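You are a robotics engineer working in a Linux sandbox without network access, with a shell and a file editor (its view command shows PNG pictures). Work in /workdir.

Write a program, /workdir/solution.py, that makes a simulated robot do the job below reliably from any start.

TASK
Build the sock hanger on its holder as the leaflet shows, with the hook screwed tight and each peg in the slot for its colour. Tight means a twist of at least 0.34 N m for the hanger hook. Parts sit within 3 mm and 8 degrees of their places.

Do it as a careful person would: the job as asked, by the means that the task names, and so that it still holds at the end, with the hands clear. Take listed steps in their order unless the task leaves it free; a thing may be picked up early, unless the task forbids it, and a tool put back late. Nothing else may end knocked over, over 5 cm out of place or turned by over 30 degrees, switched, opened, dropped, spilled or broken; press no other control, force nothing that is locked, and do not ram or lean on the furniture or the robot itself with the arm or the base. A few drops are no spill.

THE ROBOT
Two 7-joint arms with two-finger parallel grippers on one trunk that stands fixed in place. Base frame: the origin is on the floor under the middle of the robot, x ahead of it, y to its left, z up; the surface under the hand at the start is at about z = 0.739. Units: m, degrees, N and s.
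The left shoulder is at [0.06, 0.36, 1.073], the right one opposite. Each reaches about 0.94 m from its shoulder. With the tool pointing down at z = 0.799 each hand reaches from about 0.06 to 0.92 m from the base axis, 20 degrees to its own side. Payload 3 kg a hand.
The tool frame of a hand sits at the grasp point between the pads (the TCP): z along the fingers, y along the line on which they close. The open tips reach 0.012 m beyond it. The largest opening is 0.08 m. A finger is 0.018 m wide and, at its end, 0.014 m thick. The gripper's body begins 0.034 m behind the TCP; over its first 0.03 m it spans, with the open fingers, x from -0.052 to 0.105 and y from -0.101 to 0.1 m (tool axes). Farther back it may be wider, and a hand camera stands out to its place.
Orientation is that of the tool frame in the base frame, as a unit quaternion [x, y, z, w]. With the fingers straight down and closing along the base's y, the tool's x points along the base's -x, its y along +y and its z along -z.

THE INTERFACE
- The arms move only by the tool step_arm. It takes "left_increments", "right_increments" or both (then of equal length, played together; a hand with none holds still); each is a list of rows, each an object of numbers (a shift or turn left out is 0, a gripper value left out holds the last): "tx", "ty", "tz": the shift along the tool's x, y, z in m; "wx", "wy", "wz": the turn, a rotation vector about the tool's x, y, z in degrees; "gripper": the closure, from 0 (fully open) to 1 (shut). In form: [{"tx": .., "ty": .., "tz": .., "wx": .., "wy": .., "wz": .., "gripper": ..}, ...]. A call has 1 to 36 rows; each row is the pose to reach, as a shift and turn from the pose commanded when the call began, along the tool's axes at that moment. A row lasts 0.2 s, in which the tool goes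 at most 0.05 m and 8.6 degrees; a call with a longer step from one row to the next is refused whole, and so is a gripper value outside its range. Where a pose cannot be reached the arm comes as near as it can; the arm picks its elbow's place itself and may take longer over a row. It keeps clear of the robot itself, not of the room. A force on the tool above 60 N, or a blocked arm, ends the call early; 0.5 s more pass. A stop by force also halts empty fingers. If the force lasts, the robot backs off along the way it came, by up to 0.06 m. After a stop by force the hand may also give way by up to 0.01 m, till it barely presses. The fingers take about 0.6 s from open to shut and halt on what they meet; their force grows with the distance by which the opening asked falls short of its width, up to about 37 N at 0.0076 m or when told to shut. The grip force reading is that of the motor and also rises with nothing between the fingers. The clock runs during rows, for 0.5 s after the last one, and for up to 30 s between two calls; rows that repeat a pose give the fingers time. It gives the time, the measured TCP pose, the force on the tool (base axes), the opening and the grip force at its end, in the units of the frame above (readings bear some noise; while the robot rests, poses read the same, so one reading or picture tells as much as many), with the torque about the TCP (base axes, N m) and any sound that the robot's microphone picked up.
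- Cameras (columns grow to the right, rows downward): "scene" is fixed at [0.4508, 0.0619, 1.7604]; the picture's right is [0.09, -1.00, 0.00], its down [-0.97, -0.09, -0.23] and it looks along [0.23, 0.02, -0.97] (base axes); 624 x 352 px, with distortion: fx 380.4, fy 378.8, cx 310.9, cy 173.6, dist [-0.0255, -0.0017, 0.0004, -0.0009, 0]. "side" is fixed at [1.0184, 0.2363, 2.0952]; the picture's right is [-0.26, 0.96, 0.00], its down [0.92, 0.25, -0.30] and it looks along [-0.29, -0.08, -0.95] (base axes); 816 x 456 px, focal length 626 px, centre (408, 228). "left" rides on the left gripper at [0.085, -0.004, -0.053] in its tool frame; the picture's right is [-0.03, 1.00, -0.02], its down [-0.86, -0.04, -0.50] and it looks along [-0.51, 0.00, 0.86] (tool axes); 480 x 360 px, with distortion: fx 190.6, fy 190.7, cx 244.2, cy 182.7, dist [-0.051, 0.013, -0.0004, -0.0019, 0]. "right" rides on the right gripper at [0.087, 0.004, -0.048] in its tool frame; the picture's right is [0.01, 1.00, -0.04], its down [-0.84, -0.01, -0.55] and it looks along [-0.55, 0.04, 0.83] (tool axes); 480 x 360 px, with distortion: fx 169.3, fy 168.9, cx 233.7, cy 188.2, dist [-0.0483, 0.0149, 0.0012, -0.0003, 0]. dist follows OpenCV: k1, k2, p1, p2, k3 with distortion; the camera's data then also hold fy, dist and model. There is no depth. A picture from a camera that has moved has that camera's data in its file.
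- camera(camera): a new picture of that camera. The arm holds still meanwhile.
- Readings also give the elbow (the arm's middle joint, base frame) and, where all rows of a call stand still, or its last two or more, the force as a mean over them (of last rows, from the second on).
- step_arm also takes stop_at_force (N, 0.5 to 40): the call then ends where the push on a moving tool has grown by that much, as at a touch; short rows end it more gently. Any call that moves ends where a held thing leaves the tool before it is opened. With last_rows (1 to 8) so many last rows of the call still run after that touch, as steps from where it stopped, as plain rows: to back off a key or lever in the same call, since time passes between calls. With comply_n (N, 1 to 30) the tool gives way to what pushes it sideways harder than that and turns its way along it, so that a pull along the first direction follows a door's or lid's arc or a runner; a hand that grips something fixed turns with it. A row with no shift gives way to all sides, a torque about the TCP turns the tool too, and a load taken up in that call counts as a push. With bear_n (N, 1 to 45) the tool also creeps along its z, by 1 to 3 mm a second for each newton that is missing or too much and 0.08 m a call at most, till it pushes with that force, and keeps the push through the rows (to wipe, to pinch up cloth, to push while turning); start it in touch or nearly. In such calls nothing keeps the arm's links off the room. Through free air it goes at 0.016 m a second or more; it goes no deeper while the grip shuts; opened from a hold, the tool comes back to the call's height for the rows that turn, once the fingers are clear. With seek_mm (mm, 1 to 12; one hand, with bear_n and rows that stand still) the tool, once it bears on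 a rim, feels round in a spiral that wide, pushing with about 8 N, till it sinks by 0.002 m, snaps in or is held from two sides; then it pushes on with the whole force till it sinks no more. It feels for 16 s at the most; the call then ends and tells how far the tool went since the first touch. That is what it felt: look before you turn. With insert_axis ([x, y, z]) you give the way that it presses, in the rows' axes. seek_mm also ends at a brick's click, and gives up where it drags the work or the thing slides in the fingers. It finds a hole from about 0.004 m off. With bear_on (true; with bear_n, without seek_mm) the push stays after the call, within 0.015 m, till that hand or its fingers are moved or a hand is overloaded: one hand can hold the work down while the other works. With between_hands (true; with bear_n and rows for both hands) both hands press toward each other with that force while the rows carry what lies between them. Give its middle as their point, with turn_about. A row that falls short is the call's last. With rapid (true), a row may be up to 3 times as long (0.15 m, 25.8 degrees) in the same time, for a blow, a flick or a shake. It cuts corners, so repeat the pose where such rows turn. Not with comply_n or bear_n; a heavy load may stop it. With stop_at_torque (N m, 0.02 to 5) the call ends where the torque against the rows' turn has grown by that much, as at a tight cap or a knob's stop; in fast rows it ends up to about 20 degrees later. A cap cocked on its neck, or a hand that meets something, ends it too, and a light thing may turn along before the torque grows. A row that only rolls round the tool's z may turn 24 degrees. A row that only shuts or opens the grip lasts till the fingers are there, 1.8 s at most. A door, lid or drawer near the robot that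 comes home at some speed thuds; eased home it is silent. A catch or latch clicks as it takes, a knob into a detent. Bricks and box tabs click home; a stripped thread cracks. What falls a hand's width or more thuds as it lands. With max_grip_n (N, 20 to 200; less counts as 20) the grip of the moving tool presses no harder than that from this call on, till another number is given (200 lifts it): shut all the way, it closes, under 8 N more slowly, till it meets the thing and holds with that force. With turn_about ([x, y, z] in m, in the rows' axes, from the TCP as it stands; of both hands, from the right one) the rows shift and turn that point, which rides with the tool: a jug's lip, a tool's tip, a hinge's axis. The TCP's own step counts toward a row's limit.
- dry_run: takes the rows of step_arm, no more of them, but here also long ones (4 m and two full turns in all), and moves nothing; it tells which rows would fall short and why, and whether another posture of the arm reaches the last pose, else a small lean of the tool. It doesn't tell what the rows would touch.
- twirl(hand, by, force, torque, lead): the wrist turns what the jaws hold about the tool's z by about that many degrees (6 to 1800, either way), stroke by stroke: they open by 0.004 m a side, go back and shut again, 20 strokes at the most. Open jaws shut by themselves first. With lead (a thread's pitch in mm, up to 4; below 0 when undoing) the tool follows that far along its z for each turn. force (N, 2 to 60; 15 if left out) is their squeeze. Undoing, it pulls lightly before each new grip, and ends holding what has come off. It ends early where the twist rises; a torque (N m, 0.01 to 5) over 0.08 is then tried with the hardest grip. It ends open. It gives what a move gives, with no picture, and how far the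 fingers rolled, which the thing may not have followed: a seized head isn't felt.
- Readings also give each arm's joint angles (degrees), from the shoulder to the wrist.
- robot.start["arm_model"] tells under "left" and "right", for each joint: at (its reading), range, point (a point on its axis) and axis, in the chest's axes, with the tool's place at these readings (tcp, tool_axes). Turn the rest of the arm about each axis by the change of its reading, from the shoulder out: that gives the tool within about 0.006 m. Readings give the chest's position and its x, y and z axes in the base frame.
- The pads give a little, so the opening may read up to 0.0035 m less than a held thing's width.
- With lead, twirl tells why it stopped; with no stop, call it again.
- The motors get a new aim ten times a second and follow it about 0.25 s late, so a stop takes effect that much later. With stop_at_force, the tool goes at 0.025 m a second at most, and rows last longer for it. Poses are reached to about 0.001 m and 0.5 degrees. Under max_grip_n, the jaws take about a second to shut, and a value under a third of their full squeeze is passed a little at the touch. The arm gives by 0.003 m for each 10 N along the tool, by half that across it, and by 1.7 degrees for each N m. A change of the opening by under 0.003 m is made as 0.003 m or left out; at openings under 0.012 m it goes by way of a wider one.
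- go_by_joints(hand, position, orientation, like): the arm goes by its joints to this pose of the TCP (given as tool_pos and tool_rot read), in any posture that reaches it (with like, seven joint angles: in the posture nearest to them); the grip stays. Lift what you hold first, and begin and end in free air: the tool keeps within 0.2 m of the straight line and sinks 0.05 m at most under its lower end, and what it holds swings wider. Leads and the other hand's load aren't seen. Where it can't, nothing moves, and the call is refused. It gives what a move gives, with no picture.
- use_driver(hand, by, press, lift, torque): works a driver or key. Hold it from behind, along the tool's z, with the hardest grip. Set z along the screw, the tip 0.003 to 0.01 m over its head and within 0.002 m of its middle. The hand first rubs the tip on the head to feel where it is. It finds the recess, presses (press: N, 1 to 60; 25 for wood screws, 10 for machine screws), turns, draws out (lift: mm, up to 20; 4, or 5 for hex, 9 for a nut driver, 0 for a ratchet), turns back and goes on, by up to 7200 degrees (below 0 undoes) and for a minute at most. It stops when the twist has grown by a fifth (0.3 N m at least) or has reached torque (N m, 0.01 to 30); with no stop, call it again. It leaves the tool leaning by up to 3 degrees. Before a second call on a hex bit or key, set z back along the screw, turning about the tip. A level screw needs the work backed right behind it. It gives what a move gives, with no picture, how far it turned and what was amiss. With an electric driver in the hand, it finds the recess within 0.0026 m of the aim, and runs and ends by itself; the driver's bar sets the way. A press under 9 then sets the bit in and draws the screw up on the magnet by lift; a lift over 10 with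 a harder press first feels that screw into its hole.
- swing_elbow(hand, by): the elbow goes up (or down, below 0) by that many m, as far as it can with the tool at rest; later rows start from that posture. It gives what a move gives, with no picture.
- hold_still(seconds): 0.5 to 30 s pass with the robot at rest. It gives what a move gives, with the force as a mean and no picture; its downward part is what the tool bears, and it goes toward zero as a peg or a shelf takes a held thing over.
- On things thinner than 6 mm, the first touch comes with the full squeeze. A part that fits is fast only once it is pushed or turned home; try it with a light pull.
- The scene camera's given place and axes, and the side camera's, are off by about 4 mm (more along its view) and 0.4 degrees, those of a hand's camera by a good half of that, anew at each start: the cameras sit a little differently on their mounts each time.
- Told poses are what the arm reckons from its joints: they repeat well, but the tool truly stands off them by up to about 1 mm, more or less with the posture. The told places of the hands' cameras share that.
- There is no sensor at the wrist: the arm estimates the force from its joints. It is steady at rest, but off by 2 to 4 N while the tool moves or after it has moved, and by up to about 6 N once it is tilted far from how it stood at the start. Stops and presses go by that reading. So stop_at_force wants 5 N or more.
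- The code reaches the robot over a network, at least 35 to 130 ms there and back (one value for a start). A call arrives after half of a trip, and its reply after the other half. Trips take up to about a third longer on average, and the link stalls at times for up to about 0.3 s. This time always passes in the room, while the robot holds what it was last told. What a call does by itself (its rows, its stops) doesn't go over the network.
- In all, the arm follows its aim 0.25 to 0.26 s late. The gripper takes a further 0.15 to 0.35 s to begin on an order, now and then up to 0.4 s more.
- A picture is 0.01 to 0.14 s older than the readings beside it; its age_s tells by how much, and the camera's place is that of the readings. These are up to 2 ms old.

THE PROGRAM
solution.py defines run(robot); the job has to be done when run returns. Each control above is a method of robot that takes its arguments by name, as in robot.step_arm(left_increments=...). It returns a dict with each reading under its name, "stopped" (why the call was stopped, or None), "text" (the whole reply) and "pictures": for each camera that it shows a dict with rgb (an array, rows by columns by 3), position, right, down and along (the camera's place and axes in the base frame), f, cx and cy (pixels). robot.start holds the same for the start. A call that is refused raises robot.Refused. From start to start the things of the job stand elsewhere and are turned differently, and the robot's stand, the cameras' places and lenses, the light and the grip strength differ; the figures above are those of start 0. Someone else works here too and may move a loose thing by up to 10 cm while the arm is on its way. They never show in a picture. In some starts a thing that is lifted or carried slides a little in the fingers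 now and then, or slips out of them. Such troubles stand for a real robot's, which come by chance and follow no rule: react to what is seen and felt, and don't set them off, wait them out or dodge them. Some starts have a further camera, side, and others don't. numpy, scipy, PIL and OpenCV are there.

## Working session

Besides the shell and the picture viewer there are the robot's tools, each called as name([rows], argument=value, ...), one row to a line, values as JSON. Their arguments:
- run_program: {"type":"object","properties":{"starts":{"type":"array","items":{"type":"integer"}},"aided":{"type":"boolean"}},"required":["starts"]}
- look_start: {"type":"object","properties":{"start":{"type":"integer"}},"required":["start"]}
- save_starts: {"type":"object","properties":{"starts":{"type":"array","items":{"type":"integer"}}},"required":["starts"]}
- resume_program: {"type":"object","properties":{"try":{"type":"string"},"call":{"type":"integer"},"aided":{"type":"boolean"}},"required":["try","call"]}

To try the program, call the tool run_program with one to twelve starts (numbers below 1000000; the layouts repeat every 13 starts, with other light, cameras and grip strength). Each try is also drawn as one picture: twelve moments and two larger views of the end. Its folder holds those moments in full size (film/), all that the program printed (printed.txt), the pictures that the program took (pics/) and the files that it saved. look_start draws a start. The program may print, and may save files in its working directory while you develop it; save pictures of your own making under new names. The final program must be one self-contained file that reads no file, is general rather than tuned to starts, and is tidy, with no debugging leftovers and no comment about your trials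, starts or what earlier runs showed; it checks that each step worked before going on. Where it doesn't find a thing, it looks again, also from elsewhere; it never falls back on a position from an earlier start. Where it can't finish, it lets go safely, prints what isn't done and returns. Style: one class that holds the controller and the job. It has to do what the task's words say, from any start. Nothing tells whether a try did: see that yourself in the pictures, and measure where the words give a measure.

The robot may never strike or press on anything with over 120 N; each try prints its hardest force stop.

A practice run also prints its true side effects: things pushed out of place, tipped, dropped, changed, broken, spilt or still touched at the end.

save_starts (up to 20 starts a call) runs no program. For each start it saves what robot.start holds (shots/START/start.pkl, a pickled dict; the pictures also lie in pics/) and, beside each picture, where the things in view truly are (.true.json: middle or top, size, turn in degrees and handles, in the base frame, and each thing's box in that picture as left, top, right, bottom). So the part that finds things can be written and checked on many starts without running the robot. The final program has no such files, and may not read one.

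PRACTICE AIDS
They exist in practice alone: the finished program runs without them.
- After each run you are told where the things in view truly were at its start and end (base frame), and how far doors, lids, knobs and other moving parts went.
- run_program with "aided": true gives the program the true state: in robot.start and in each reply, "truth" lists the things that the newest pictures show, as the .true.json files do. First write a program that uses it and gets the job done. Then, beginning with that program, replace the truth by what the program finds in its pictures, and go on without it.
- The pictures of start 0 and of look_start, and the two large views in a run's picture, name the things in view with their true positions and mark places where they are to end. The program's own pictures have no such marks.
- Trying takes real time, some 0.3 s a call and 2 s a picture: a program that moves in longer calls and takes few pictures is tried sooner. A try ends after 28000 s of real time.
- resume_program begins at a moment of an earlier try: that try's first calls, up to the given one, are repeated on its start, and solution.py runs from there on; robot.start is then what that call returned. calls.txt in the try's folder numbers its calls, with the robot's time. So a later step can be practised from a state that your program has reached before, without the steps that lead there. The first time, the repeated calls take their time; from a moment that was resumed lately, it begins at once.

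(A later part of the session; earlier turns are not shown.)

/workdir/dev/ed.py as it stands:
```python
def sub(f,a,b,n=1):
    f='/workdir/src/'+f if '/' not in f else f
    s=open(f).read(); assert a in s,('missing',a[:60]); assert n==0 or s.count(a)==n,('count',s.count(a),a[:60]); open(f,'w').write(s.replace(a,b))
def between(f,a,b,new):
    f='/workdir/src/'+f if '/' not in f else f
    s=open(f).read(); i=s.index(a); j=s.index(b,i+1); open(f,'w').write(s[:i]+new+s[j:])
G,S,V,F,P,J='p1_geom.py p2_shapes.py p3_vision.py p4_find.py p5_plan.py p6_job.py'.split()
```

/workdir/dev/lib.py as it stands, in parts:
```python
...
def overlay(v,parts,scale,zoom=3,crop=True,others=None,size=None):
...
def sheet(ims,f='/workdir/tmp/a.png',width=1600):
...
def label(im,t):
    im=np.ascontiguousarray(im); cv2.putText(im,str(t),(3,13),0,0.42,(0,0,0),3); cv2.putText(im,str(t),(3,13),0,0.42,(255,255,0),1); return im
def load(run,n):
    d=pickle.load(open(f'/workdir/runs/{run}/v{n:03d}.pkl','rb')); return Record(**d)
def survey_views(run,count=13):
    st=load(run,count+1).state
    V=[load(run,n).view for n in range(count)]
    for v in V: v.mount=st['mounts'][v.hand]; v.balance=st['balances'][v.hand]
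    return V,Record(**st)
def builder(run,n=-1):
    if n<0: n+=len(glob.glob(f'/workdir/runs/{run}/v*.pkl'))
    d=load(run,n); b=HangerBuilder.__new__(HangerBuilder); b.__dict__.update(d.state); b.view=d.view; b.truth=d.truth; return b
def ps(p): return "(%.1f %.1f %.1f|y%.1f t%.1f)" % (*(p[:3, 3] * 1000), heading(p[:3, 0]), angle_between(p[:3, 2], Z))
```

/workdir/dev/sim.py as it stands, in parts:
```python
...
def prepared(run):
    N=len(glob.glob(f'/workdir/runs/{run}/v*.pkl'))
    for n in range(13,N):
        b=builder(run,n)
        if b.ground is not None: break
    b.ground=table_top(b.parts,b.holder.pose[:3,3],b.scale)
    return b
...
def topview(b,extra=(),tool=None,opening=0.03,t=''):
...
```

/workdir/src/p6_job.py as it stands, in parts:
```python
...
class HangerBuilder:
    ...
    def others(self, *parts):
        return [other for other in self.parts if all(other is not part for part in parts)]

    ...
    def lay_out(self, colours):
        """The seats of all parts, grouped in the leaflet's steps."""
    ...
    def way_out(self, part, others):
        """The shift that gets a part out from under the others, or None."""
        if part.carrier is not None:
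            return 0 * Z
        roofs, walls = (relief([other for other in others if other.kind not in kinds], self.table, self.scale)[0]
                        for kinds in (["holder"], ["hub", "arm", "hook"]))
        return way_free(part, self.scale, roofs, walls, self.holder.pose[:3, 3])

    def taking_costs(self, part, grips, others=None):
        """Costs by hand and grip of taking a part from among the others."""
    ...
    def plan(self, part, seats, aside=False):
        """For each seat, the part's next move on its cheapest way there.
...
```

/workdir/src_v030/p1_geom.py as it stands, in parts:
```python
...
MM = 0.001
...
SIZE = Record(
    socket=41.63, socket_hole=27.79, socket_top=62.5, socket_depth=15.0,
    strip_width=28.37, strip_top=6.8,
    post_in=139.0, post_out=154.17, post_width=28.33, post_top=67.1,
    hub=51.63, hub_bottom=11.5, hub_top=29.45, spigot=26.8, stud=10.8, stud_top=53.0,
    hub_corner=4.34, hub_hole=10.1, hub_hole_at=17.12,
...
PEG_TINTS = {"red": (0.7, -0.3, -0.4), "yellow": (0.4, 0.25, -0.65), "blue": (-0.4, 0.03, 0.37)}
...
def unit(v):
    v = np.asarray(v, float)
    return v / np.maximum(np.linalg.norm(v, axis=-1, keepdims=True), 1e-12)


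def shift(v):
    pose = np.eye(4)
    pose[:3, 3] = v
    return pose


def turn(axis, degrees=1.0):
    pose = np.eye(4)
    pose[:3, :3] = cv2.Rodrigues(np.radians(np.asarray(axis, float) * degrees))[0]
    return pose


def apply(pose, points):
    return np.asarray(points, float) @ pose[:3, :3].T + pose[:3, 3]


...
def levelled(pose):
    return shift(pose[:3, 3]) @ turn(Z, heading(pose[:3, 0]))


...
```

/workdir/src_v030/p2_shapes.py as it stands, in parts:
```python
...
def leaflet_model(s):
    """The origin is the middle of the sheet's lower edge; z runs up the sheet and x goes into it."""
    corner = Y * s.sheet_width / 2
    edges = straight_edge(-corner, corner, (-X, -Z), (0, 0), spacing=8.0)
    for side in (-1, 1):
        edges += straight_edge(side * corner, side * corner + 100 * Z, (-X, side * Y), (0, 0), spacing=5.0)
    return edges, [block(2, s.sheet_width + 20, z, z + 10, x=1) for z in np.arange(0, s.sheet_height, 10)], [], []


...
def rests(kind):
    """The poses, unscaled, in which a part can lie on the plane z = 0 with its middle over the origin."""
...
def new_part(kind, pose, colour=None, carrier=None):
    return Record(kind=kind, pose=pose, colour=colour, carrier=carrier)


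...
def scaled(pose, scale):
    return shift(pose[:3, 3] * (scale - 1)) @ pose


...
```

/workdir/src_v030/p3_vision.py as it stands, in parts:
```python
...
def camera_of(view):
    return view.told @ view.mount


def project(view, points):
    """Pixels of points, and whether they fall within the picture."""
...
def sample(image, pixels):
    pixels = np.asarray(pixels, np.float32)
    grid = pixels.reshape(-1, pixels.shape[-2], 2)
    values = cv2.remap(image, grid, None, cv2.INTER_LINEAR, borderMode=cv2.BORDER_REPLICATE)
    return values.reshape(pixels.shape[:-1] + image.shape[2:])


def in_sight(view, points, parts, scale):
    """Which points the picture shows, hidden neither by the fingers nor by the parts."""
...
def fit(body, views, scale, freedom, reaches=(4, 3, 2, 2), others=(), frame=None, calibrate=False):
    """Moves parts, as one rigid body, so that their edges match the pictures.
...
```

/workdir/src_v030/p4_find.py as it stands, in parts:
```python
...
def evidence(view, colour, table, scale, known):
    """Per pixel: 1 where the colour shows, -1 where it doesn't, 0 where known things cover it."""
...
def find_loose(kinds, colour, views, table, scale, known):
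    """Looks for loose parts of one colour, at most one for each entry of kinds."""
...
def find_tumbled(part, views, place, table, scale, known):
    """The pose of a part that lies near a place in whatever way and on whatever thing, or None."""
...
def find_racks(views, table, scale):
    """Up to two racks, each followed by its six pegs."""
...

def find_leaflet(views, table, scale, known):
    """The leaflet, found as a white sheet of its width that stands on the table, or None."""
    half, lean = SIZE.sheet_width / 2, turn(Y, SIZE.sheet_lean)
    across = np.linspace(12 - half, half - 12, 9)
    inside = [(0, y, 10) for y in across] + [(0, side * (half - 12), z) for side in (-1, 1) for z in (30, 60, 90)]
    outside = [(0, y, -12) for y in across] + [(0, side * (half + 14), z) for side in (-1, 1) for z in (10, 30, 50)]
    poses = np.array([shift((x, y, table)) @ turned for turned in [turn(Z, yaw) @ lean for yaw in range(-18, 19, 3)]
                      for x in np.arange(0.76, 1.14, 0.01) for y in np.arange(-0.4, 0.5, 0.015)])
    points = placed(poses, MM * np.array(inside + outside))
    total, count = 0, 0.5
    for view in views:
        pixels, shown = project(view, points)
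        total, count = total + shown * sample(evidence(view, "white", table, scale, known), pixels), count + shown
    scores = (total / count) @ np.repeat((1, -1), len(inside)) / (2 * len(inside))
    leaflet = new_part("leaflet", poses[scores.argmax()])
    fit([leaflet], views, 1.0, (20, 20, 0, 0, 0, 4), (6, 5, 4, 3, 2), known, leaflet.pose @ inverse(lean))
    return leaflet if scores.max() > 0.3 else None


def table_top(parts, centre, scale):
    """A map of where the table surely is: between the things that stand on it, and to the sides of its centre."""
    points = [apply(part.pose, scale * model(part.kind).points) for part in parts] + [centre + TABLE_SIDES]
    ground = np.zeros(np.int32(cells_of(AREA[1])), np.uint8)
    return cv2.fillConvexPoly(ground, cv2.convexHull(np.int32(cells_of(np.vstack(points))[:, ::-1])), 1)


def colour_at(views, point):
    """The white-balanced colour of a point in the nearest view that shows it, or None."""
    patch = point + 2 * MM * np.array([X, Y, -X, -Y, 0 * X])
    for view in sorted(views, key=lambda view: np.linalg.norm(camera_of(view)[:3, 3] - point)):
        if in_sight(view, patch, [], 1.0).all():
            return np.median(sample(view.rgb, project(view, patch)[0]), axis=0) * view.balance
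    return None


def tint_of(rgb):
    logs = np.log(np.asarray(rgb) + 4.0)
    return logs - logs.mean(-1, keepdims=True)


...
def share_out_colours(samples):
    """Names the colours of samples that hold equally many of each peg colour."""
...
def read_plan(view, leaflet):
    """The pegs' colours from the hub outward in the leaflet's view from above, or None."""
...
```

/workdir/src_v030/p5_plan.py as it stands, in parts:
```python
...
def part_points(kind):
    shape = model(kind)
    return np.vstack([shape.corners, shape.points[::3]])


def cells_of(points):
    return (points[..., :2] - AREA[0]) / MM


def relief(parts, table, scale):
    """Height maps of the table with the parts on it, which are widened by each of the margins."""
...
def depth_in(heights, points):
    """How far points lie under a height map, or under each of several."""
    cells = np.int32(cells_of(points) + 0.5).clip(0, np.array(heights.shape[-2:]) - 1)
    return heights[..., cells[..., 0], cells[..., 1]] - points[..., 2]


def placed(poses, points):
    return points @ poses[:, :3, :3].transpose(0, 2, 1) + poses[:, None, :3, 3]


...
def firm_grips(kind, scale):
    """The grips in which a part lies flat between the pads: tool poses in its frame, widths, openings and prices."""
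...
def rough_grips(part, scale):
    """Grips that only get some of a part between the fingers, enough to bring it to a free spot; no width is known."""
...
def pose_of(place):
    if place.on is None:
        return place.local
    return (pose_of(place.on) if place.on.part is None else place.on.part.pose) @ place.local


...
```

View /workdir/tmp/a.png

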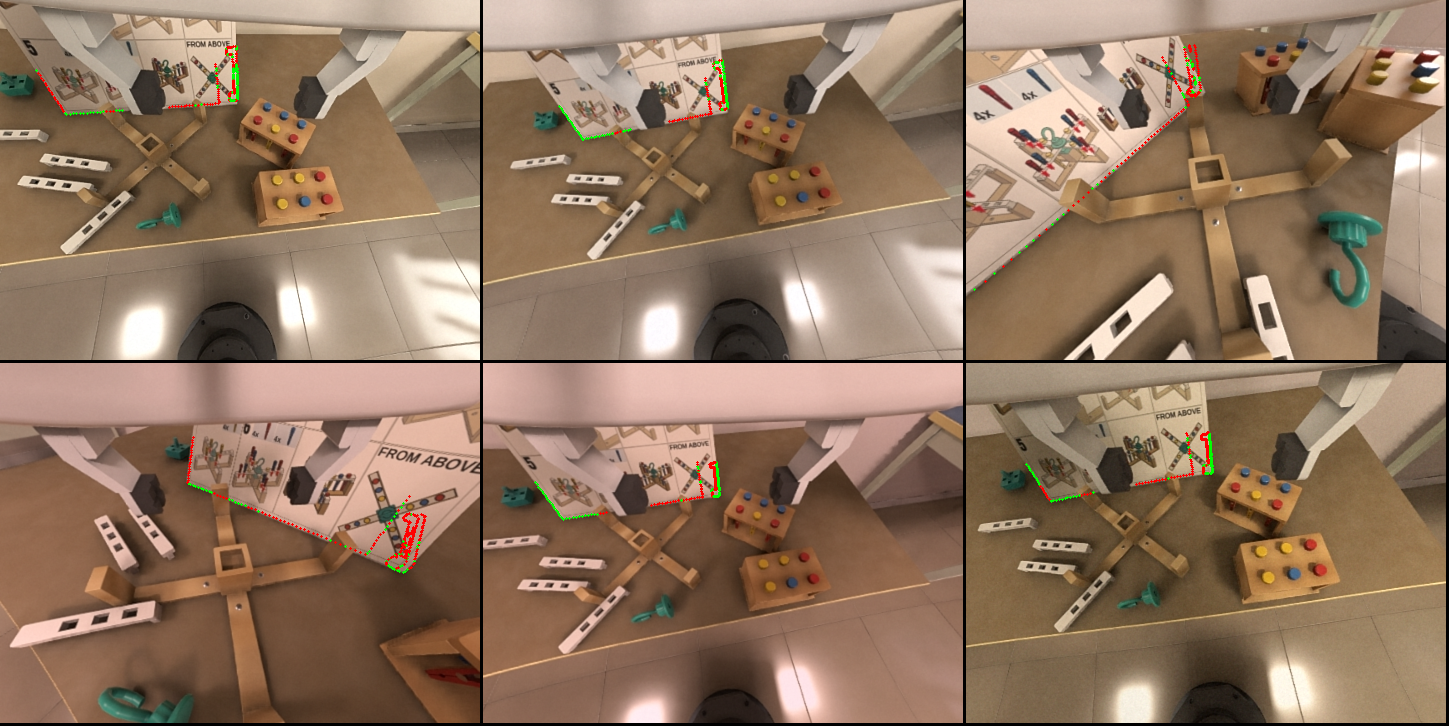

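```bash
cd /workdir/dev; rm -f ../tmp/a.png; cat > x.py <<'EOF'
from lib import *
ims=[];seen={}
runs=[os.path.basename(r) for r in sorted(glob.glob('/workdir/runs/0[23]*'))[::-1] if os.path.exists(r+'/v014.pkl')]
for run in runs:
    k=int(run.split('start')[1])%13
    if len(seen.setdefault(k,[]))>=(2 if k==2 else 1): continue
    seen[k].append(run)
    V,st=survey_views(run)
    lf=[p for p in st.parts if p.kind=='leaflet'][0]
    ys,zs=np.meshgrid(np.arange(320,-321,-2),np.arange(200,-30,-2))
    P=apply(lf.pose,MM*np.stack([0*ys,ys,zs],-1))
    out=[]
    for v in V:
        px,sh=project(v,P); sh=in_sight(v,P.reshape(-1,3),[],1).reshape(sh.shape)
        im=np.float32(sample(v.rgb,px)); im[~sh]=np.nan; out.append(im)
    im=np.uint8(np.nan_to_num(np.nanmedian(out,0)))
    for y in(-202,202): im[:,(320-y)//2]=(255,0,0)
    ims.append((k,label(im,'%s L%d s%.3f %s'%(run[4:],k,st.scale,ps(lf.pose)[:12]))))
sheet([cv2.resize(i,None,fx=1.5,fy=1.5) for k,i in sorted(ims,key=lambda e:e[0])],width=1500)
EOF
python x.py 2>/dev/null
```

```text
(no output)
```

View /workdir/tmp/a.png

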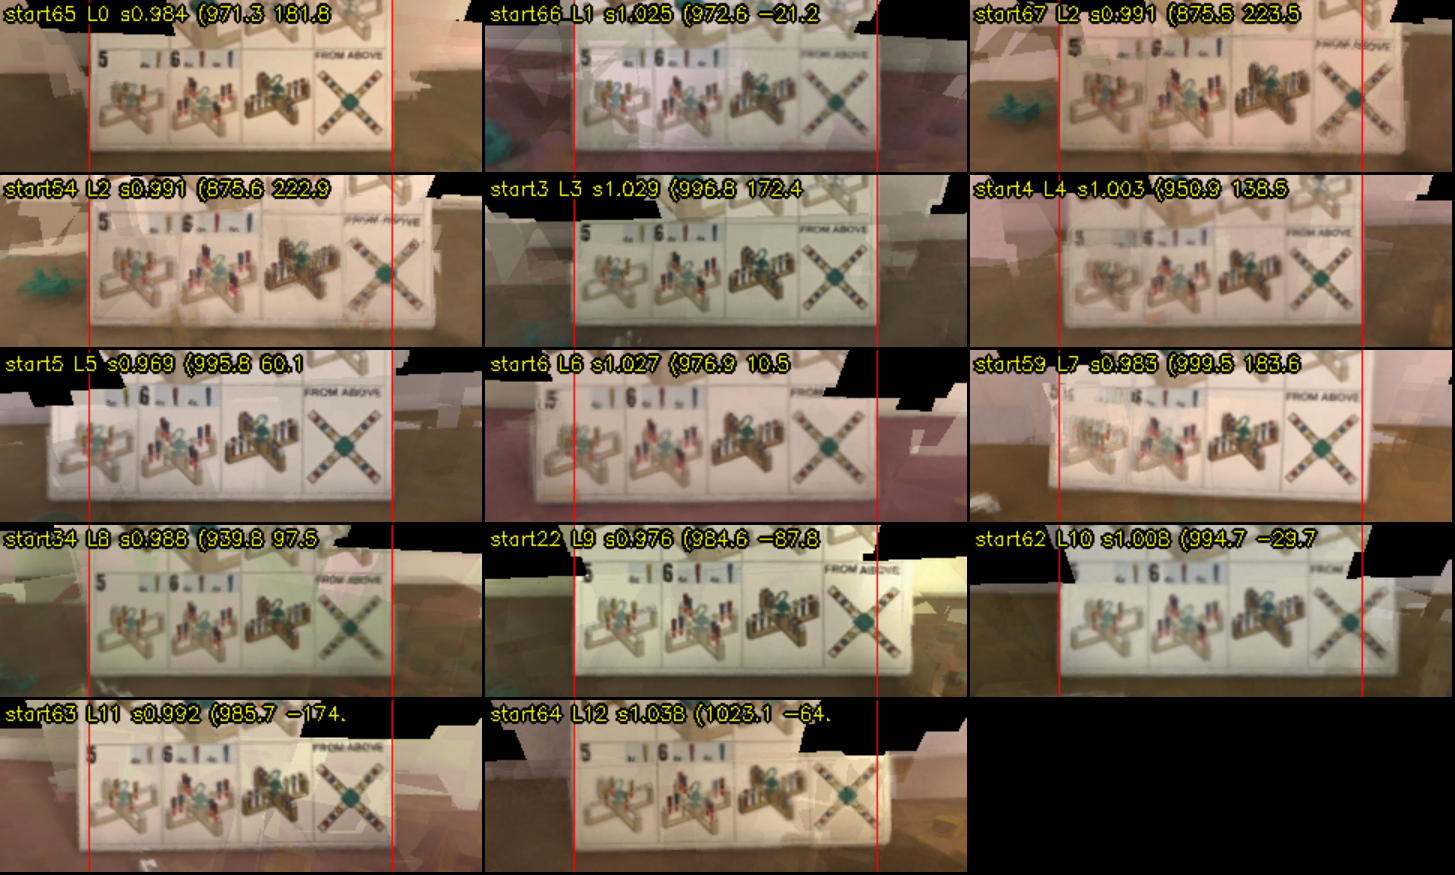

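```bash
cd /workdir; cat > tmp/e.py <<'EOF'
exec(open('/workdir/dev/ed.py').read())
between(F,'def find_leaflet','def table_top','''def best_sheet(poses, views, matches, scale):
    """The pose of the leaflet in which it is most plainly white inside its outline and not outside: (score, pose)."""
    half = SIZE.sheet_width / 2
    across = np.linspace(12 - half, half - 12, 9)
    inside = [(0, y, 10) for y in across] + [(0, side * (half - 10), z) for side in (-1, 1) for z in (30, 60, 90)]
    outside = [(0, y, -12) for y in across] + [(0, side * (half + 10), z) for side in (-1, 1) for z in (10, 30, 50)]
    points = placed(np.array(poses), scale * MM * np.array(inside + outside))
    total, count = 0, 0.5
    for view, match in zip(views, matches):
        pixels, shown = project(view, points)
        total, count = total + shown * sample(match, pixels), count + shown
    scores = (total / count) @ np.repeat((1, -1), len(inside)) / (2 * len(inside))
    return scores.max(), poses[scores.argmax()]


def find_leaflet(views, table, scale, known):
    """The leaflet, found as a white sheet that stands on the table, or None. Its pose also holds its size."""
    lean = turn(Y, SIZE.sheet_lean)
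    matches = [evidence(view, "white", table, scale, known) for view in views]
    _, pose = best_sheet([shift((x, y, table)) @ turned for turned in [turn(Z, yaw) @ lean for yaw in range(-18, 19, 3)]
                          for x in np.arange(0.76, 1.14, 0.01) for y in np.arange(-0.4, 0.5, 0.015)], views, matches, 1.0)
    changes = product((0, -5, 5), range(-60, 61, 4), (0, -1.5, 1.5, -3, 3), np.arange(0.86, 1.28, 0.015))
    score, pose = best_sheet([levelled(pose) @ shift(MM * (x * X + y * Y)) @ turn(Z, yaw) @ lean @ np.diag([size] * 3 + [1])
                              for x, y, yaw, size in changes], views, matches, scale)
    leaflet = new_part("leaflet", pose)
    fit([leaflet], views, scale, (20, 3, 0, 0, 0, 4), (6, 5, 4, 3, 2), known, levelled(pose))
    return leaflet if score > 0.3 else None


''')
sub(F,'''    """The white-balanced colour of a point in the nearest view that shows it, or None."""
    patch = point + 2 * MM * np.array([X, Y, -X, -Y, 0 * X])
    for view in sorted(views, key=lambda view: np.linalg.norm(camera_of(view)[:3, 3] - point)):
        if in_sight(view, patch, [], 1.0).all():
            return np.median(sample(view.rgb, project(view, patch)[0]), axis=0) * view.balance
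    return None
''','''    """The white-balanced colour of a point, or None; of the views that show it, those with the least glare count."""
    patch = point + 2 * MM * np.array([X, Y, -X, -Y, 0 * X])
    samples = [np.median(sample(view.rgb, project(view, patch)[0]), axis=0) * view.balance
               for view in views if in_sight(view, patch, [], 1.0).all()]
    samples.sort(key=lambda rgb: np.ptp(tint_of(rgb)))
    return np.median(samples[len(samples) // 2:], axis=0) if samples else None
''')
EOF
python tmp/e.py; cd dev; rm -f ../tmp/a.png; cat > x.py <<'EOF'
from lib import *
ims=[];seen={}
runs=[os.path.basename(r) for r in sorted(glob.glob('/workdir/runs/0[23]*'))[::-1] if os.path.exists(r+'/v014.pkl')]
for run in runs:
    k=int(run.split('start')[1])%13
    if len(seen.setdefault(k,[]))>=(3 if k==2 else 1): continue
    seen[k].append(run)
    V,st=survey_views(run)
    t=time.process_time()
    lf=find_leaflet(V,st.table,st.scale,[p for p in st.parts if p.kind in('holder','rack','peg')])
    t=time.process_time()-t
    ys,zs=np.meshgrid(np.arange(320,-321,-2),np.arange(200,-30,-2))
    P=apply(lf.pose,st.scale*MM*np.stack([0*ys,ys,zs],-1))
    out=[]
    for v in V:
        px,sh=project(v,P); sh=in_sight(v,P.reshape(-1,3),[],1).reshape(sh.shape)
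        im=np.float32(sample(v.rgb,px)); im[~sh]=np.nan; out.append(im)
    im=np.uint8(np.nan_to_num(np.nanmedian(out,0)))
    for y in(-202,202,-150): im[:,(320-y)//2]=(255,0,0)
    im[(200-62)//2]=(255,0,0)
    ims.append((k,label(im,'%s L%d w%.0f cpu%.1f'%(run[4:],k,405*st.scale*np.linalg.norm(lf.pose[:3,0]),t))))
sheet([cv2.resize(i,None,fx=1.5,fy=1.5) for k,i in sorted(ims,key=lambda e:e[0])],width=1500)
EOF
python x.py 2>&1 | grep -v nanmedian | grep -v All-NaN
```

```text
(no output)
```

View /workdir/tmp/a.png

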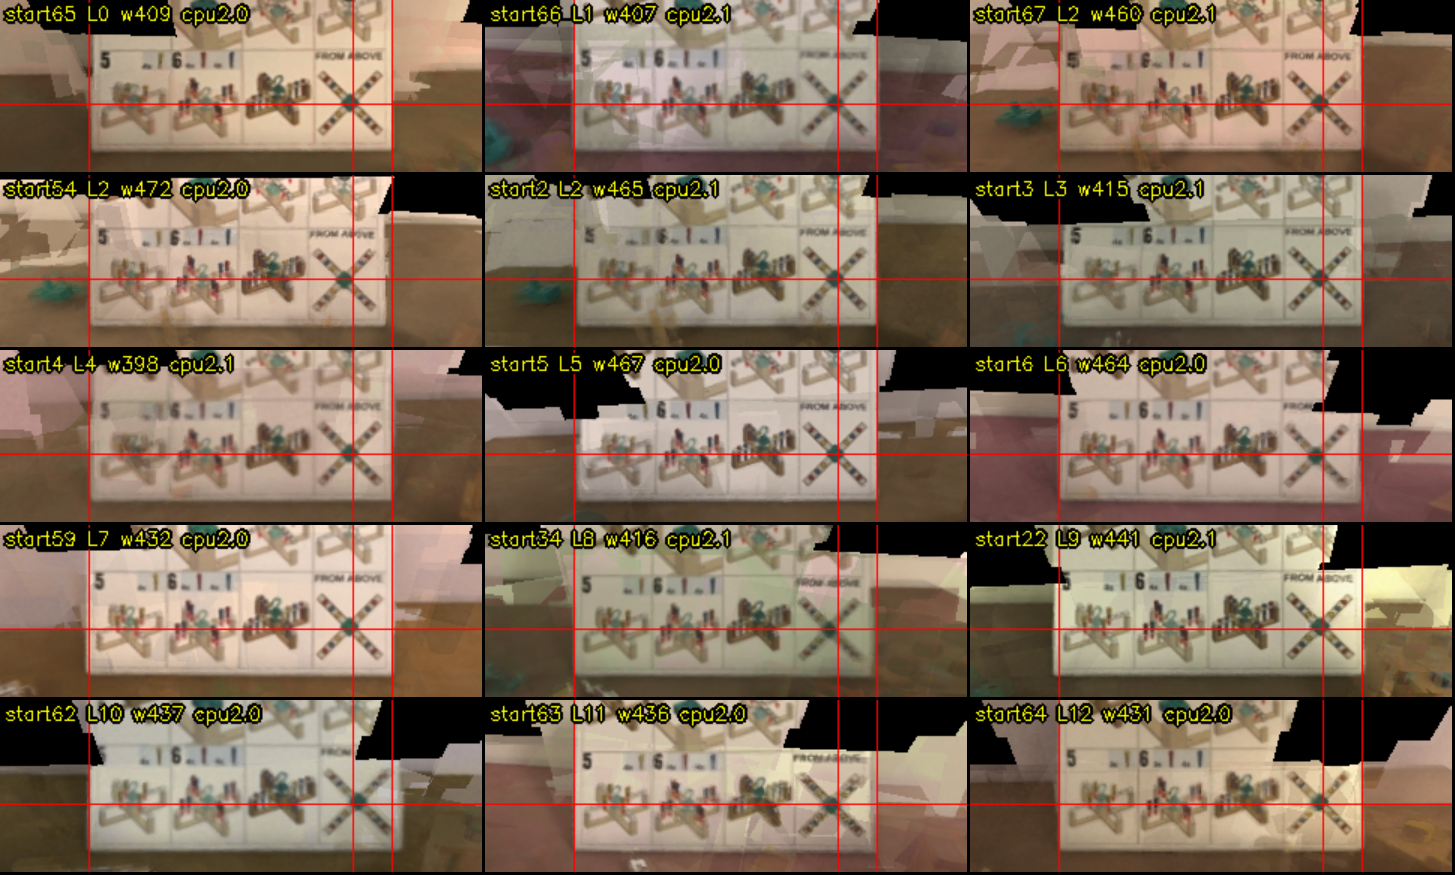

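```bash
cd /workdir; cat > tmp/e.py <<'EOF'
exec(open('/workdir/dev/ed.py').read())
sub(F,'''    inside = [(0, y, 10) for y in across] + [(0, side * (half - 10), z) for side in (-1, 1) for z in (30, 60, 90)]
    outside = [(0, y, -12) for y in across] + [(0, side * (half + 10), z) for side in (-1, 1) for z in (10, 30, 50)]
''','''    sides = list(product((-1, 1), (4, 8, 12)))
    inside = [(0, y, 10) for y in across] + [(0, side * (half - off), 7 * off) for side, off in sides]
    outside = [(0, y, -12) for y in across] + [(0, side * (half + off), 4 * off) for side, off in sides]
''')
sub(S,'s.sheet_width + 20','s.sheet_width + 24')
EOF
python tmp/e.py; cd dev; cat > sb.py <<'EOF'
# survey benchmark
from lib import *
runs=[os.path.basename(r) for p in sys.argv[1:] for r in sorted(glob.glob('/workdir/runs/%s*'%p)) if os.path.exists(r+'/v014.pkl')]
for run in runs:
    V,st=survey_views(run)
    t=time.process_time(); out=[]
    known=[st.holder]+find_racks(V,st.table,st.scale)
    lf=find_leaflet(V,st.table,st.scale,known)
    pegs=[p for p in known if p.kind=='peg']
    tops=[colour_at(V,apply(p.pose,MM*SIZE.head_height*Z)) for p in pegs]
    cs=share_out_colours(tops)
    for p,c in zip(pegs,cs): p.colour=c
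    marg=min(sorted([tint_of(r)@unit(t_)*(1 if n==c else 1) for n,t_ in PEG_TINTS.items() if n==c])[0]-max(tint_of(r)@unit(t_) for n,t_ in PEG_TINTS.items() if n!=c) for r,c in zip(tops,cs))
    known.append(lf)
    order=read_plan(load(run,13).view,lf)
    for kinds,colour in ((["hub","hook"],"teal"),(["arm"]*4,"white")):
        f=find_loose(kinds,colour,V,st.table,st.scale,known); known=known+f; out+=f
    print(run[:3],run[9:],'L%d'%(int(run.split('start')[1])%13),'w%.0f'%(405*st.scale*np.linalg.norm(lf.pose[:3,0])),''.join(c[0] for c in cs),'%.2f'%marg,order and ''.join(c[0] for c in order),len(out),'%.0f'%sum(1000*p.pose[:2,3].sum() for p in out),'%.2f/%.2f/%.0f'%(min(p.share for p in out),min(p.cover for p in out),min(p.merit for p in out)),flush=True)
EOF
export OMP_NUM_THREADS=1; (python sb.py 032 030 029 > ../tmp/sb1.txt &  python sb.py 028 026 025 > ../tmp/sb2.txt; wait); cat ../tmp/sb1.txt ../tmp/sb2.txt | sort -k3,3V
```

```text
Still running in the background as job /tmp/bash_jobs.1000/d6b74cd05238 (pid 12906).
```

```bash
cd /workdir/dev; grep -n "def topview" -A22 sim.py; cat pp.py | head -20
```

```text
49:def topview(b,extra=(),tool=None,opening=0.03,t=''):
50-    h=relief(b.parts+list(extra),b.table,b.scale)[0]-b.table
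51-    im=cv2.applyColorMap(np.uint8(np.clip(h/0.12,0,1)*255),cv2.COLORMAP_TURBO)[...,::-1].copy(); im[h<1e-3]=40; im[(h<1e-3)&(b.ground==0)]=0
52-    for s in (1,-1):
53-        for r in (796,880): cv2.circle(im,tuple(np.int32(cells_of(SHOULDER*(1,s,1))[::-1]).tolist()),r,(90,90,160))
54-    if tool is not None:
55-        p,sp,_=hand_points(); p=apply(tool,p+np.outer(sp*opening,Y))
56-        for c in np.int32(cells_of(p)): cv2.circle(im,(int(c[1]),int(c[0])),1,(255,255,255),-1)
57-    return label(cv2.resize(im[60:660][::-1,::-1],None,fx=.27,fy=.27,interpolation=cv2.INTER_AREA),t)
58-if __name__=='__main__':
59-    if sys.argv[2]=='rand':
60-        for s in range(int(sys.argv[3]),int(sys.argv[3])+int(sys.argv[4])):
61-            print(s,end=' '); play(random_layout(s),int(sys.argv[1]))
62-    else:
63-        for run in sys.argv[2:]:
64-            print(run[-7:],end=' '); play(prepared(run),int(sys.argv[1]))
"""pp.py RUN zoom N... : the program's own pictures (negative: last so many)"""
from lib import *
run=sys.argv[1]; z=float(sys.argv[2]); fs=sorted(glob.glob('/workdir/runs/%s/pics/*.png'%run),key=lambda f:int(f.split('/')[-1].split('_')[0]))
ns=[int(a) for a in sys.argv[3:]]
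fs=fs[ns[0]:(ns[1] if len(ns)>1 else None)] if ns[0]<0 else [f for f in fs if int(f.split('/')[-1].split('_')[0]) in ns]
if os.path.exists('/workdir/tmp/a.png'): os.remove('/workdir/tmp/a.png')
sheet([label(cv2.resize(cv2.imread(f)[::-1,::-1,::-1],None,fx=z,fy=z,interpolation=cv2.INTER_AREA if z<1 else cv2.INTER_CUBIC),f.split('/')[-1][:-4]) for f in fs],width=1500)
```

```bash
cd /workdir/dev; rm -f ../tmp/a.png; cat > x.py <<'EOF'
from sim import *
b=builder('032_start63')
n=len(glob.glob('/workdir/runs/032_start63/v*.pkl'))
V=[load('032_start63',k).view for k in range(n-3,n)]
part=new_part('peg',None,'blue')
part.pose=find_tumbled(part,V,np.array([.844,-.247,b.table]),b.table,b.scale,b.parts); b.parts.append(part)
print(ps(part.pose),part.pose)
pickle.dump(part,open('/workdir/tmp/peg63.pkl','wb'))
ims=[overlay(v,[part],b.scale,zoom=1,crop=False) for v in V]+[cv2.resize(topview(b),None,fx=3,fy=3)]
sheet(ims,width=1500)
g=firm_grips('peg',b.scale); c=b.taking_costs(part,g); print(c.min(1),np.isfinite(c).sum(1), b.way_out(part,b.others(part)))
g=rough_grips(part,b.scale); c=b.taking_costs(part,g); print(c.min(1),np.isfinite(c).sum(1))
EOF
OMP_NUM_THREADS=1 python x.py; tail -12 ../runs/032_start63/log.txt | cut -c1-200
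```

```text
        refit arm 0.89 n170 /8 d [ 0.1 -0.2 -0. ] [-0.  -0.  -0.2] (679.1 -9.6 807.9|y127.9 t0.0) TRUE d[-0.1  0.6 -1.1] y128.0 t0
        refit peg 0.90 n64 /8 d [-0.1  0.5 -1.4] [ -0.6  -0.1 179.9] (673.3 -2.2 829.4|y127.9 t0.0) TRUE d[-0.3  0.2  0. ] y-52.0 t0
      =height_in_place -0.0008085 
    =sits True 
  =carry_out True 
=advance None cpu10.5
advance [4]
  next_move [blue peg of arm 1]
  =next_move None cpu7.7
  make_room peg
#728  r 20r   [ 555.2 -622.7 1054.2] F [-0.1, 0.0, -0.3] Tz 0.04 w27.6/0 q [ 10   4 -39 117   3  59 -27] t1161  
#729  r 1r   [ 549.8 -658.7 1060.8] F [-0.6, -1.0, -1.0] Tz 0.06 w27.6/0 q [ 12   7 -45 113   5  61 -35] t1162  Traceback (most recent call last):
  File "/workdir/dev/x.py", line 7, in <module>
    print(ps(part.pose),part.pose)
          ~~^^^^^^^^^^^
  File "/workdir/dev/lib.py", line 48, in ps
    def ps(p): return "(%.1f %.1f %.1f|y%.1f t%.1f)" % (*(p[:3, 3] * 1000), heading(p[:3, 0]), angle_between(p[:3, 2], Z))
                                                          ~^^^^^^^
TypeError: 'NoneType' object is not subscriptable
```

View /workdir/tmp/a.png

```text
The path /workdir/tmp/a.png does not exist. Please provide a valid path.
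```

```bash
cd /workdir/dev; rm -f ../tmp/a.png; grep -n -B12 "take_note" ../runs/032_start63/log.txt | grep "PIC\|take_note" | cut -c1-100; cat > x.py <<'EOF'
from sim import *
b=builder('032_start63')
part=[p for p in b.parts if p.kind=='peg' and p.pose[2,2]<0.9][0]
print(ps(part.pose),part.pose)
k=int(sys.argv[1])
V=[load('032_start63',k).view for k in range(k-2,k+1)]
ims=[overlay(v,[part],b.scale,zoom=1,crop=False) for v in V]+[cv2.resize(topview(b),None,fx=3,fy=3)]
sheet(ims,width=1500)
g=firm_grips('peg',b.scale); c=b.taking_costs(part,g); print(c.min(1),np.isfinite(c).sum(1), b.way_out(part,b.others(part)))
g=rough_grips(part,b.scale); c=b.taking_costs(part,g); print(c.min(1),np.isfinite(c).sum(1))
EOF
OMP_NUM_THREADS=1 python x.py $(grep "take_note" ../runs/032_start63/log.txt | tail -1 | sed 's/.*view//')
```

```text
568-          PIC 42 left
576-          PIC 43 left
578:        take_note hook/teal(612.6 -58.0 741.2|y123.8 t0.0) view43
1303-        PIC 72 right
1310-        PIC 73 right
1312:      take_note peg/blue(844.4 -246.8 750.5|y45.8 t85.5) view73
(844.4 -246.8 750.5|y45.8 t85.5) [[ 0.1577  0.387   0.9085  0.8444]
 [ 0.162   0.8974 -0.4103 -0.2468]
 [-0.9741  0.2119  0.0788  0.7505]
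 [ 0.      0.      0.      1.    ]]
[inf inf] [0 0] [ 0. -0.  0.]
[inf inf] [0 0]
```

View /workdir/tmp/a.png

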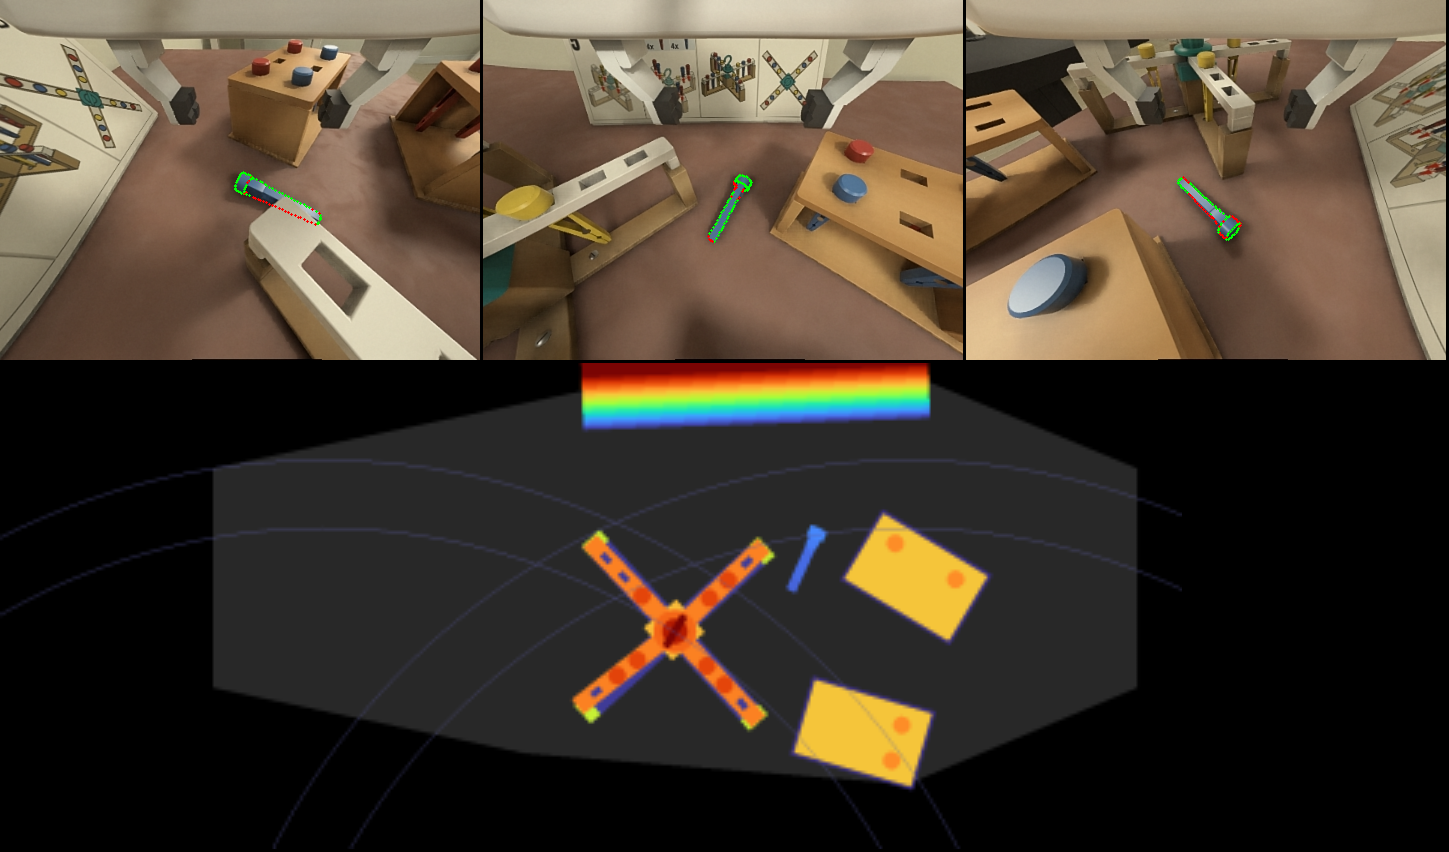

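```bash
cat /tmp/bash_jobs.1000/d6b74cd05238/std*; cd /workdir/dev; sed -n 1,48p sim.py
```

```text
025 0 L0 w402 bybrrbyrryyb 0.18 ybr 6 6144 0.88/0.75/857
026 0 L0 w402 bybrrbyrryyb 0.17 ybr 6 6144 0.87/0.76/855
028 0 L0 w402 bybrrbyrryyb 0.18 ybr 6 6145 0.89/0.75/852
028 39 L0 w408 bybrrbyrryyb 0.22 ybr 6 6147 0.86/0.80/984
032 65 L0 w403 bybrrbyrryyb 0.21 ybr 6 6153 0.79/0.74/890
025 27 L1 w407 yyrbryrbbbry 0.26 ybr 6 5463 0.81/0.80/1034
029 1 L1 w407 rbbbryyyrbry 0.22 ybr 6 5459 0.86/0.70/761
030 1 L1 w407 rbbbryyyrbry 0.22 ybr 6 5460 0.81/0.69/658
032 66 L1 w413 yyrbryrbbbry 0.23 ybr 6 5461 0.84/0.82/1418
029 2 L2 w459 brbybrrrybyy 0.15 ybr 6 6296 0.86/0.85/1098
030 2 L2 w453 brbybrrrybyy 0.16 ybr 6 6302 0.83/0.83/1035
032 54 L2 w460 brbybrrrybyy 0.21 ybr 6 6300 0.86/0.76/853
032 67 L2 w460 brbybrrrybyy 0.28 ybr 6 6304 0.85/0.65/750
025 29 L3 w409 bbryrbyrybry 0.16 ybr 6 6560 0.83/0.76/717
026 29 L3 w409 bbryrbyrybry 0.14 ybr 6 6557 0.82/0.74/757
029 3 L3 w409 bbryrbyrybry 0.17 ybr 6 6566 0.80/0.63/1046
025 17 L4 w398 rybbrbyrrbyy 0.28 ybr 6 6053 0.81/0.79/982
025 30 L4 w391 rybbrbyrrbyy 0.13 ybr 6 6053 0.80/0.34/224
026 17 L4 w398 rybbrbyrrbyy 0.24 ybr 6 6051 0.85/0.79/902
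028 17 L4 w398 rybbrbyrrbyy 0.25 ybr 6 6053 0.84/0.80/955
028 30 L4 w397 rybbrbyrrbyy 0.13 ybr 6 6054 0.81/0.37/231
030 4 L4 w398 yrrbyyrybbrb 0.23 ybr 6 6058 0.85/0.55/400
025 31 L5 w461 bbybrryrrbyy 0.19 ybr 6 5957 0.77/0.80/1106
029 5 L5 w456 bbybrryrrbyy 0.15 ybr 6 5950 0.80/0.76/750
030 5 L5 w455 bbybrryrrbyy 0.17 ybr 6 5952 0.81/0.75/827
028 32 L6 w463 byrbrbyyryrb 0.06 ybr 6 5658 0.83/0.82/1018
030 6 L6 w464 byrbrbyyryrb 0.21 ybr 6 5658 0.81/0.47/651
028 33 L7 w438 rbbyrbryybry 0.21 ybr 6 6471 0.84/0.59/585
030 7 L7 w444 rbbyrbryybry 0.20 ybr 6 6482 0.80/0.77/1408
032 59 L7 w432 rbbyrbryybry 0.24 ybr 6 6469 0.86/0.78/1341
025 34 L8 w416 yybryrbbrybr 0.18 ybr 6 6206 0.83/0.57/608
026 34 L8 w410 bbrybryybryr 0.19 ybr 6 6203 0.82/0.54/627
028 34 L8 w410 bbrybryybryr 0.19 ybr 6 6205 0.81/0.53/599
029 34 L8 w410 yybryrbbrybr 0.19 ybr 6 6205 0.83/0.54/610
030 34 L8 w410 bbrybryybryr 0.19 ybr 6 6205 0.81/0.54/616
026 22 L9 w441 rybbbryrrbyy 0.19 ybr 6 4841 0.84/0.71/808
028 22 L9 w452 rybbbryrrbyy 0.19 ybr 6 4840 0.84/0.72/795
029 10 L10 w449 ryrbbbbrryyy 0.20 ybr 6 5121 0.79/0.61/1859
030 10 L10 w449 brryyyryrbbb 0.19 ybr 6 5121 0.84/0.59/1832
032 62 L10 w455 ryrbbbbrryyy 0.19 ybr 6 5120 0.87/0.57/1338
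025 24 L11 w425 rbybrbrrybyy 0.18 ybr 6 5046 0.86/0.75/695
026 24 L11 w424 rbybrbrrybyy 0.17 ybr 6 5046 0.86/0.75/724
028 24 L11 w424 rbybrbrrybyy 0.17 ybr 6 5045 0.87/0.75/728
028 37 L11 w424 rbybrbrrybyy 0.15 ybr 6 5041 0.85/0.79/878
029 37 L11 w430 rbybrbrrybyy 0.15 ybr 6 5042 0.82/0.79/848
030 37 L11 w430 rbybrbrrybyy 0.15 ybr 6 5043 0.83/0.80/852
032 63 L11 w430 rbybrbrrybyy 0.19 ybr 6 5050 0.85/0.59/647
025 12 L12 w431 rbbyrbbyrryy 0.17 ybr 6 5434 0.82/0.57/617
025 25 L12 w437 rbbyrbbyrryy 0.19 ybr 6 5438 0.84/0.56/574
026 12 L12 w431 rbbyrbbyrryy 0.16 ybr 6 5433 0.82/0.59/624
026 25 L12 w437 rbbyrbbyrryy 0.20 ybr 6 5436 0.84/0.61/682
029 12 L12 w437 rbbyrbbyrryy 0.16 ybr 6 5435 0.83/0.59/603
030 12 L12 w431 rbbyrbbyrryy 0.18 ybr 6 5436 0.82/0.58/593
032 64 L12 w431 rbbyrbbyrryy 0.15 ybr 6 5430 0.76/0.67/1312
"""teleport simulation of the planner: sim.py STEPS RUN... | sim.py STEPS rand FIRST COUNT"""
from lib import *
def prepared(run):
    N=len(glob.glob(f'/workdir/runs/{run}/v*.pkl'))
    for n in range(13,N):
        b=builder(run,n)
        if b.ground is not None: break
    b.ground=table_top(b.parts,b.holder.pose[:3,3],b.scale)
    return b
def random_layout(seed):
    r=np.random.default_rng(seed); U=r.uniform
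    b=HangerBuilder.__new__(HangerBuilder); b.table=U(.728,.75); b.scale=U(.96,1.04); b.failed_moves=[]; b.lost=[]
    F=shift((U(.69,.75),U(-.11,.17),b.table))@turn(Z,U(-8,8))
    b.holder=new_part('holder',F@turn(Z,45+U(-8,8)))
    b.leaflet=new_part('leaflet',F@shift((U(.19,.3),U(0,.1),0))@turn(Z,U(-4,4))@turn(Y,30))
    b.parts=[b.holder,b.leaflet]
    def free(p,m=1):
        pts=apply(p.pose,b.scale*part_points(p.kind)); return depth_in(relief(b.parts,b.table,b.scale)[m],pts).max()<0.5*MM
    for dx,yaw in ((.11,U(-35,35)),(-.09,U(-15,15))):
        for k in range(99):
            p=new_part('rack',F@shift((dx+U(-.03,.03),U(-.29,-.19),0))@turn(Z,90+yaw))
            if free(p): break
        b.parts+=[p]+[new_part('peg',pl,c,p) for pl,c in zip(rack_places(p.pose,b.scale),r.permutation(list(PEG_TINTS)*2))]
    for kind in ['hub','hook']+['arm']*4:
        rest=[x for x in rests(kind) if (x[2,2]>.999 if kind!='hook' else abs(x[2,0])>.9)]
        while True:
            p=new_part(kind,F@shift((U(-.19,.2),U(-.09,.44),0))@turn(Z,U(0,360))@scaled(rest[r.integers(len(rest))],b.scale),'white' if kind=='arm' else 'teal')
            if free(p,0) and apply(inverse(F)@p.pose,part_points(kind))[:,0].min()>-.21 and np.linalg.norm(middle_of(p,1)[:2]-SHOULDER[:2])<0.87: break
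        b.parts.append(p)
    b.ground=np.zeros(np.int32(cells_of(AREA[1])),np.uint8)
    cv2.fillConvexPoly(b.ground,cv2.convexHull(np.int32(cells_of(apply(F,[(x,y,0) for x in (-.17,.3) for y in (-.58,.58)]))[:,::-1])),1)
    return b
def play(b,last=3,verbose=True):
    steps=b.lay_out(['yellow','blue','red']); b.seats=sum(steps,[]); out=[]; t=time.time(); ok=True
    for seats in steps[:last]:
        for _ in range(12):
            empty=[s for s in seats if s.part is None]
            if not empty: break
            m=b.next_move(empty)
            if m is None: break
            w=b.way_out(m.part,b.others(m.part)); m.part.pose=pose_of(m.place); m.part.carrier=None
            if m.place.on is not None:
                m.place.part=m.part
                if m.part.kind=='peg': m.part.carrier=m.place.on.part
            out.append('%s%s%s%.0f%s'%(m.part.kind[:2],m.hand[0].upper(),'~' if m.rough else '',m.cost,('' if hasattr(m.place,'name') else '>')+('x' if w.any() else '')))
        if any(s.part is None for s in seats):
            ok=False; out.append('FAIL '+' '.join(ps(p.pose) for p in b.others(*[s.part for s in b.seats]) if p.kind in ('hub','arm','hook'))); break
    print(' '.join(out),'[%.0fs]'%(time.time()-t),flush=True); return ok
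```

```bash
cd /workdir/dev; cat > mc.py <<'EOF'
"""mc.py KIND FIRST COUNT : can a dropped part be planned for?"""
from sim import *
RUNS='032_start65 032_start66 030_start2 029_start3 030_start4 030_start5 030_start6 030_start7 030_start34 028_start22 030_start10 030_start37 032_start64'.split()
def dropped(seed):
    r=np.random.default_rng(seed); b=prepared(RUNS[seed%13]); b.seats=sum(b.lay_out(['yellow','blue','red']),[])
    n=r.integers(6,18); order=list(range(6))+list(6+r.permutation(4))+list(10+r.permutation(4))+list(14+r.permutation(4))
    for k in order[:n+1]:
        s=b.seats[k]; loose=[p for p in b.others(*[x.part for x in b.seats]) if (p.kind,p.colour)==(s.kind,s.colour)]
        p=loose[r.integers(len(loose))]
        if k==order[n]: break
        p.pose=pose_of(s); s.part=p; p.carrier=s.on.part if p.kind=='peg' else None
    a,c=p.pose[:3,3].copy(),pose_of(s)[:3,3]; p.carrier=None
    H=relief([x for x in b.parts if x.kind in('holder','rack','leaflet')],b.table,b.scale)[0]
    while True:
        at=a+r.uniform()*(c-a)+r.normal(0,.035,3); at[2]=b.table
        rest=[x for x in rests('peg') if abs(x[2,2])<.5]
        p.pose=shift(at)@turn(Z,r.uniform(0,360))@scaled(rest[r.integers(len(rest))],b.scale)
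        if depth_in(H,apply(p.pose,b.scale*part_points('peg'))).max()<1*MM and depth_in(b.ground,at*(1,1,0))>0: break
    return b,p,s
if __name__=='__main__':
  for seed in (range(int(sys.argv[1]),int(sys.argv[1])+int(sys.argv[2])) if len(sys.argv)==3 else map(int,sys.argv[1:])):
    b,p,s=dropped(seed); t=time.process_time()
    m=b.plan(p,[s])[0]
    print('%d:%s%.0f'%(seed,'~' if getattr(m,'rough',0) else '',m.cost),end=' ',flush=True)
EOF
export OMP_NUM_THREADS=1; (timeout 560 python mc.py 0 65 > ../tmp/mc1.txt &  timeout 560 python mc.py 65 65 > ../tmp/mc2.txt; wait); cat ../tmp/mc1.txt ../tmp/mc2.txt
```

```text
0:inf 1:inf 2:inf 3:~49 4:inf 5:inf 6:inf 7:16 8:inf 9:inf 10:inf 11:inf 12:inf 13:inf 14:inf 15:inf 16:~56 17:inf 18:inf 19:inf 20:~48 21:inf 22:~56 23:inf 24:inf 25:inf 26:26 27:~57 28:inf 29:inf 30:inf 31:inf 32:inf 33:~49 34:inf 35:inf 36:~67 37:~58 38:inf 39:inf 40:inf 41:inf 42:inf 43:inf 44:inf 45:inf 46:inf 47:inf 48:inf 49:inf 50:~50 51:~55 52:inf 53:inf 54:inf 55:inf 56:23 57:inf 58:inf 59:inf 60:inf 61:inf 62:inf 63:inf 64:inf 65:inf 66:inf 67:18 68:inf 69:inf 70:inf 71:inf 72:inf 73:inf 74:inf 75:inf 76:inf 77:inf 78:inf 79:inf 80:inf 81:inf 82:19 83:inf 84:inf 85:inf 86:inf 87:inf 88:inf 89:inf 90:inf 91:inf 92:inf 93:inf 94:inf 95:inf 96:inf 97:inf 98:inf 99:inf 100:inf 101:inf 102:inf 103:inf 104:~56 105:inf 106:inf 107:inf 108:~60 109:inf 110:inf 111:inf 112:inf 113:inf 114:inf 115:~52 116:inf 117:inf 118:inf 119:~47 120:~56 121:inf 122:inf 123:inf 124:inf 125:inf 126:inf 127:inf 128:~57 129:inf 
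```

```bash
cd /workdir/dev; rm -f ../tmp/a.png; cat > x.py <<'EOF'
from mc import *
ims=[]
for seed in range(20):
    b,p,s=dropped(seed)
    h=relief(b.parts,b.table,b.scale)[0]-b.table
    im=cv2.applyColorMap(np.uint8(np.clip(h/0.12,0,1)*255),cv2.COLORMAP_TURBO)[...,::-1].copy(); im[h<1e-3]=40; im[(h<1e-3)&(b.ground==0)]=0
    im[relief([p],b.table,b.scale)[0]>b.table+1e-3]=255
    c=np.int32(cells_of(b.holder.pose[:3,3]))
    im=im[60:660,c[1]-420:c[1]+180][::-1,::-1]
    ims.append(label(cv2.resize(im,None,fx=.48,fy=.48,interpolation=cv2.INTER_AREA),'%d %s'%(seed,None if (w:=b.way_out(p,b.others(p))) is None else (w*1000).round()[:2])))
sheet(ims,width=1500)
EOF
OMP_NUM_THREADS=1 python x.py
```

```text
(no output)
```

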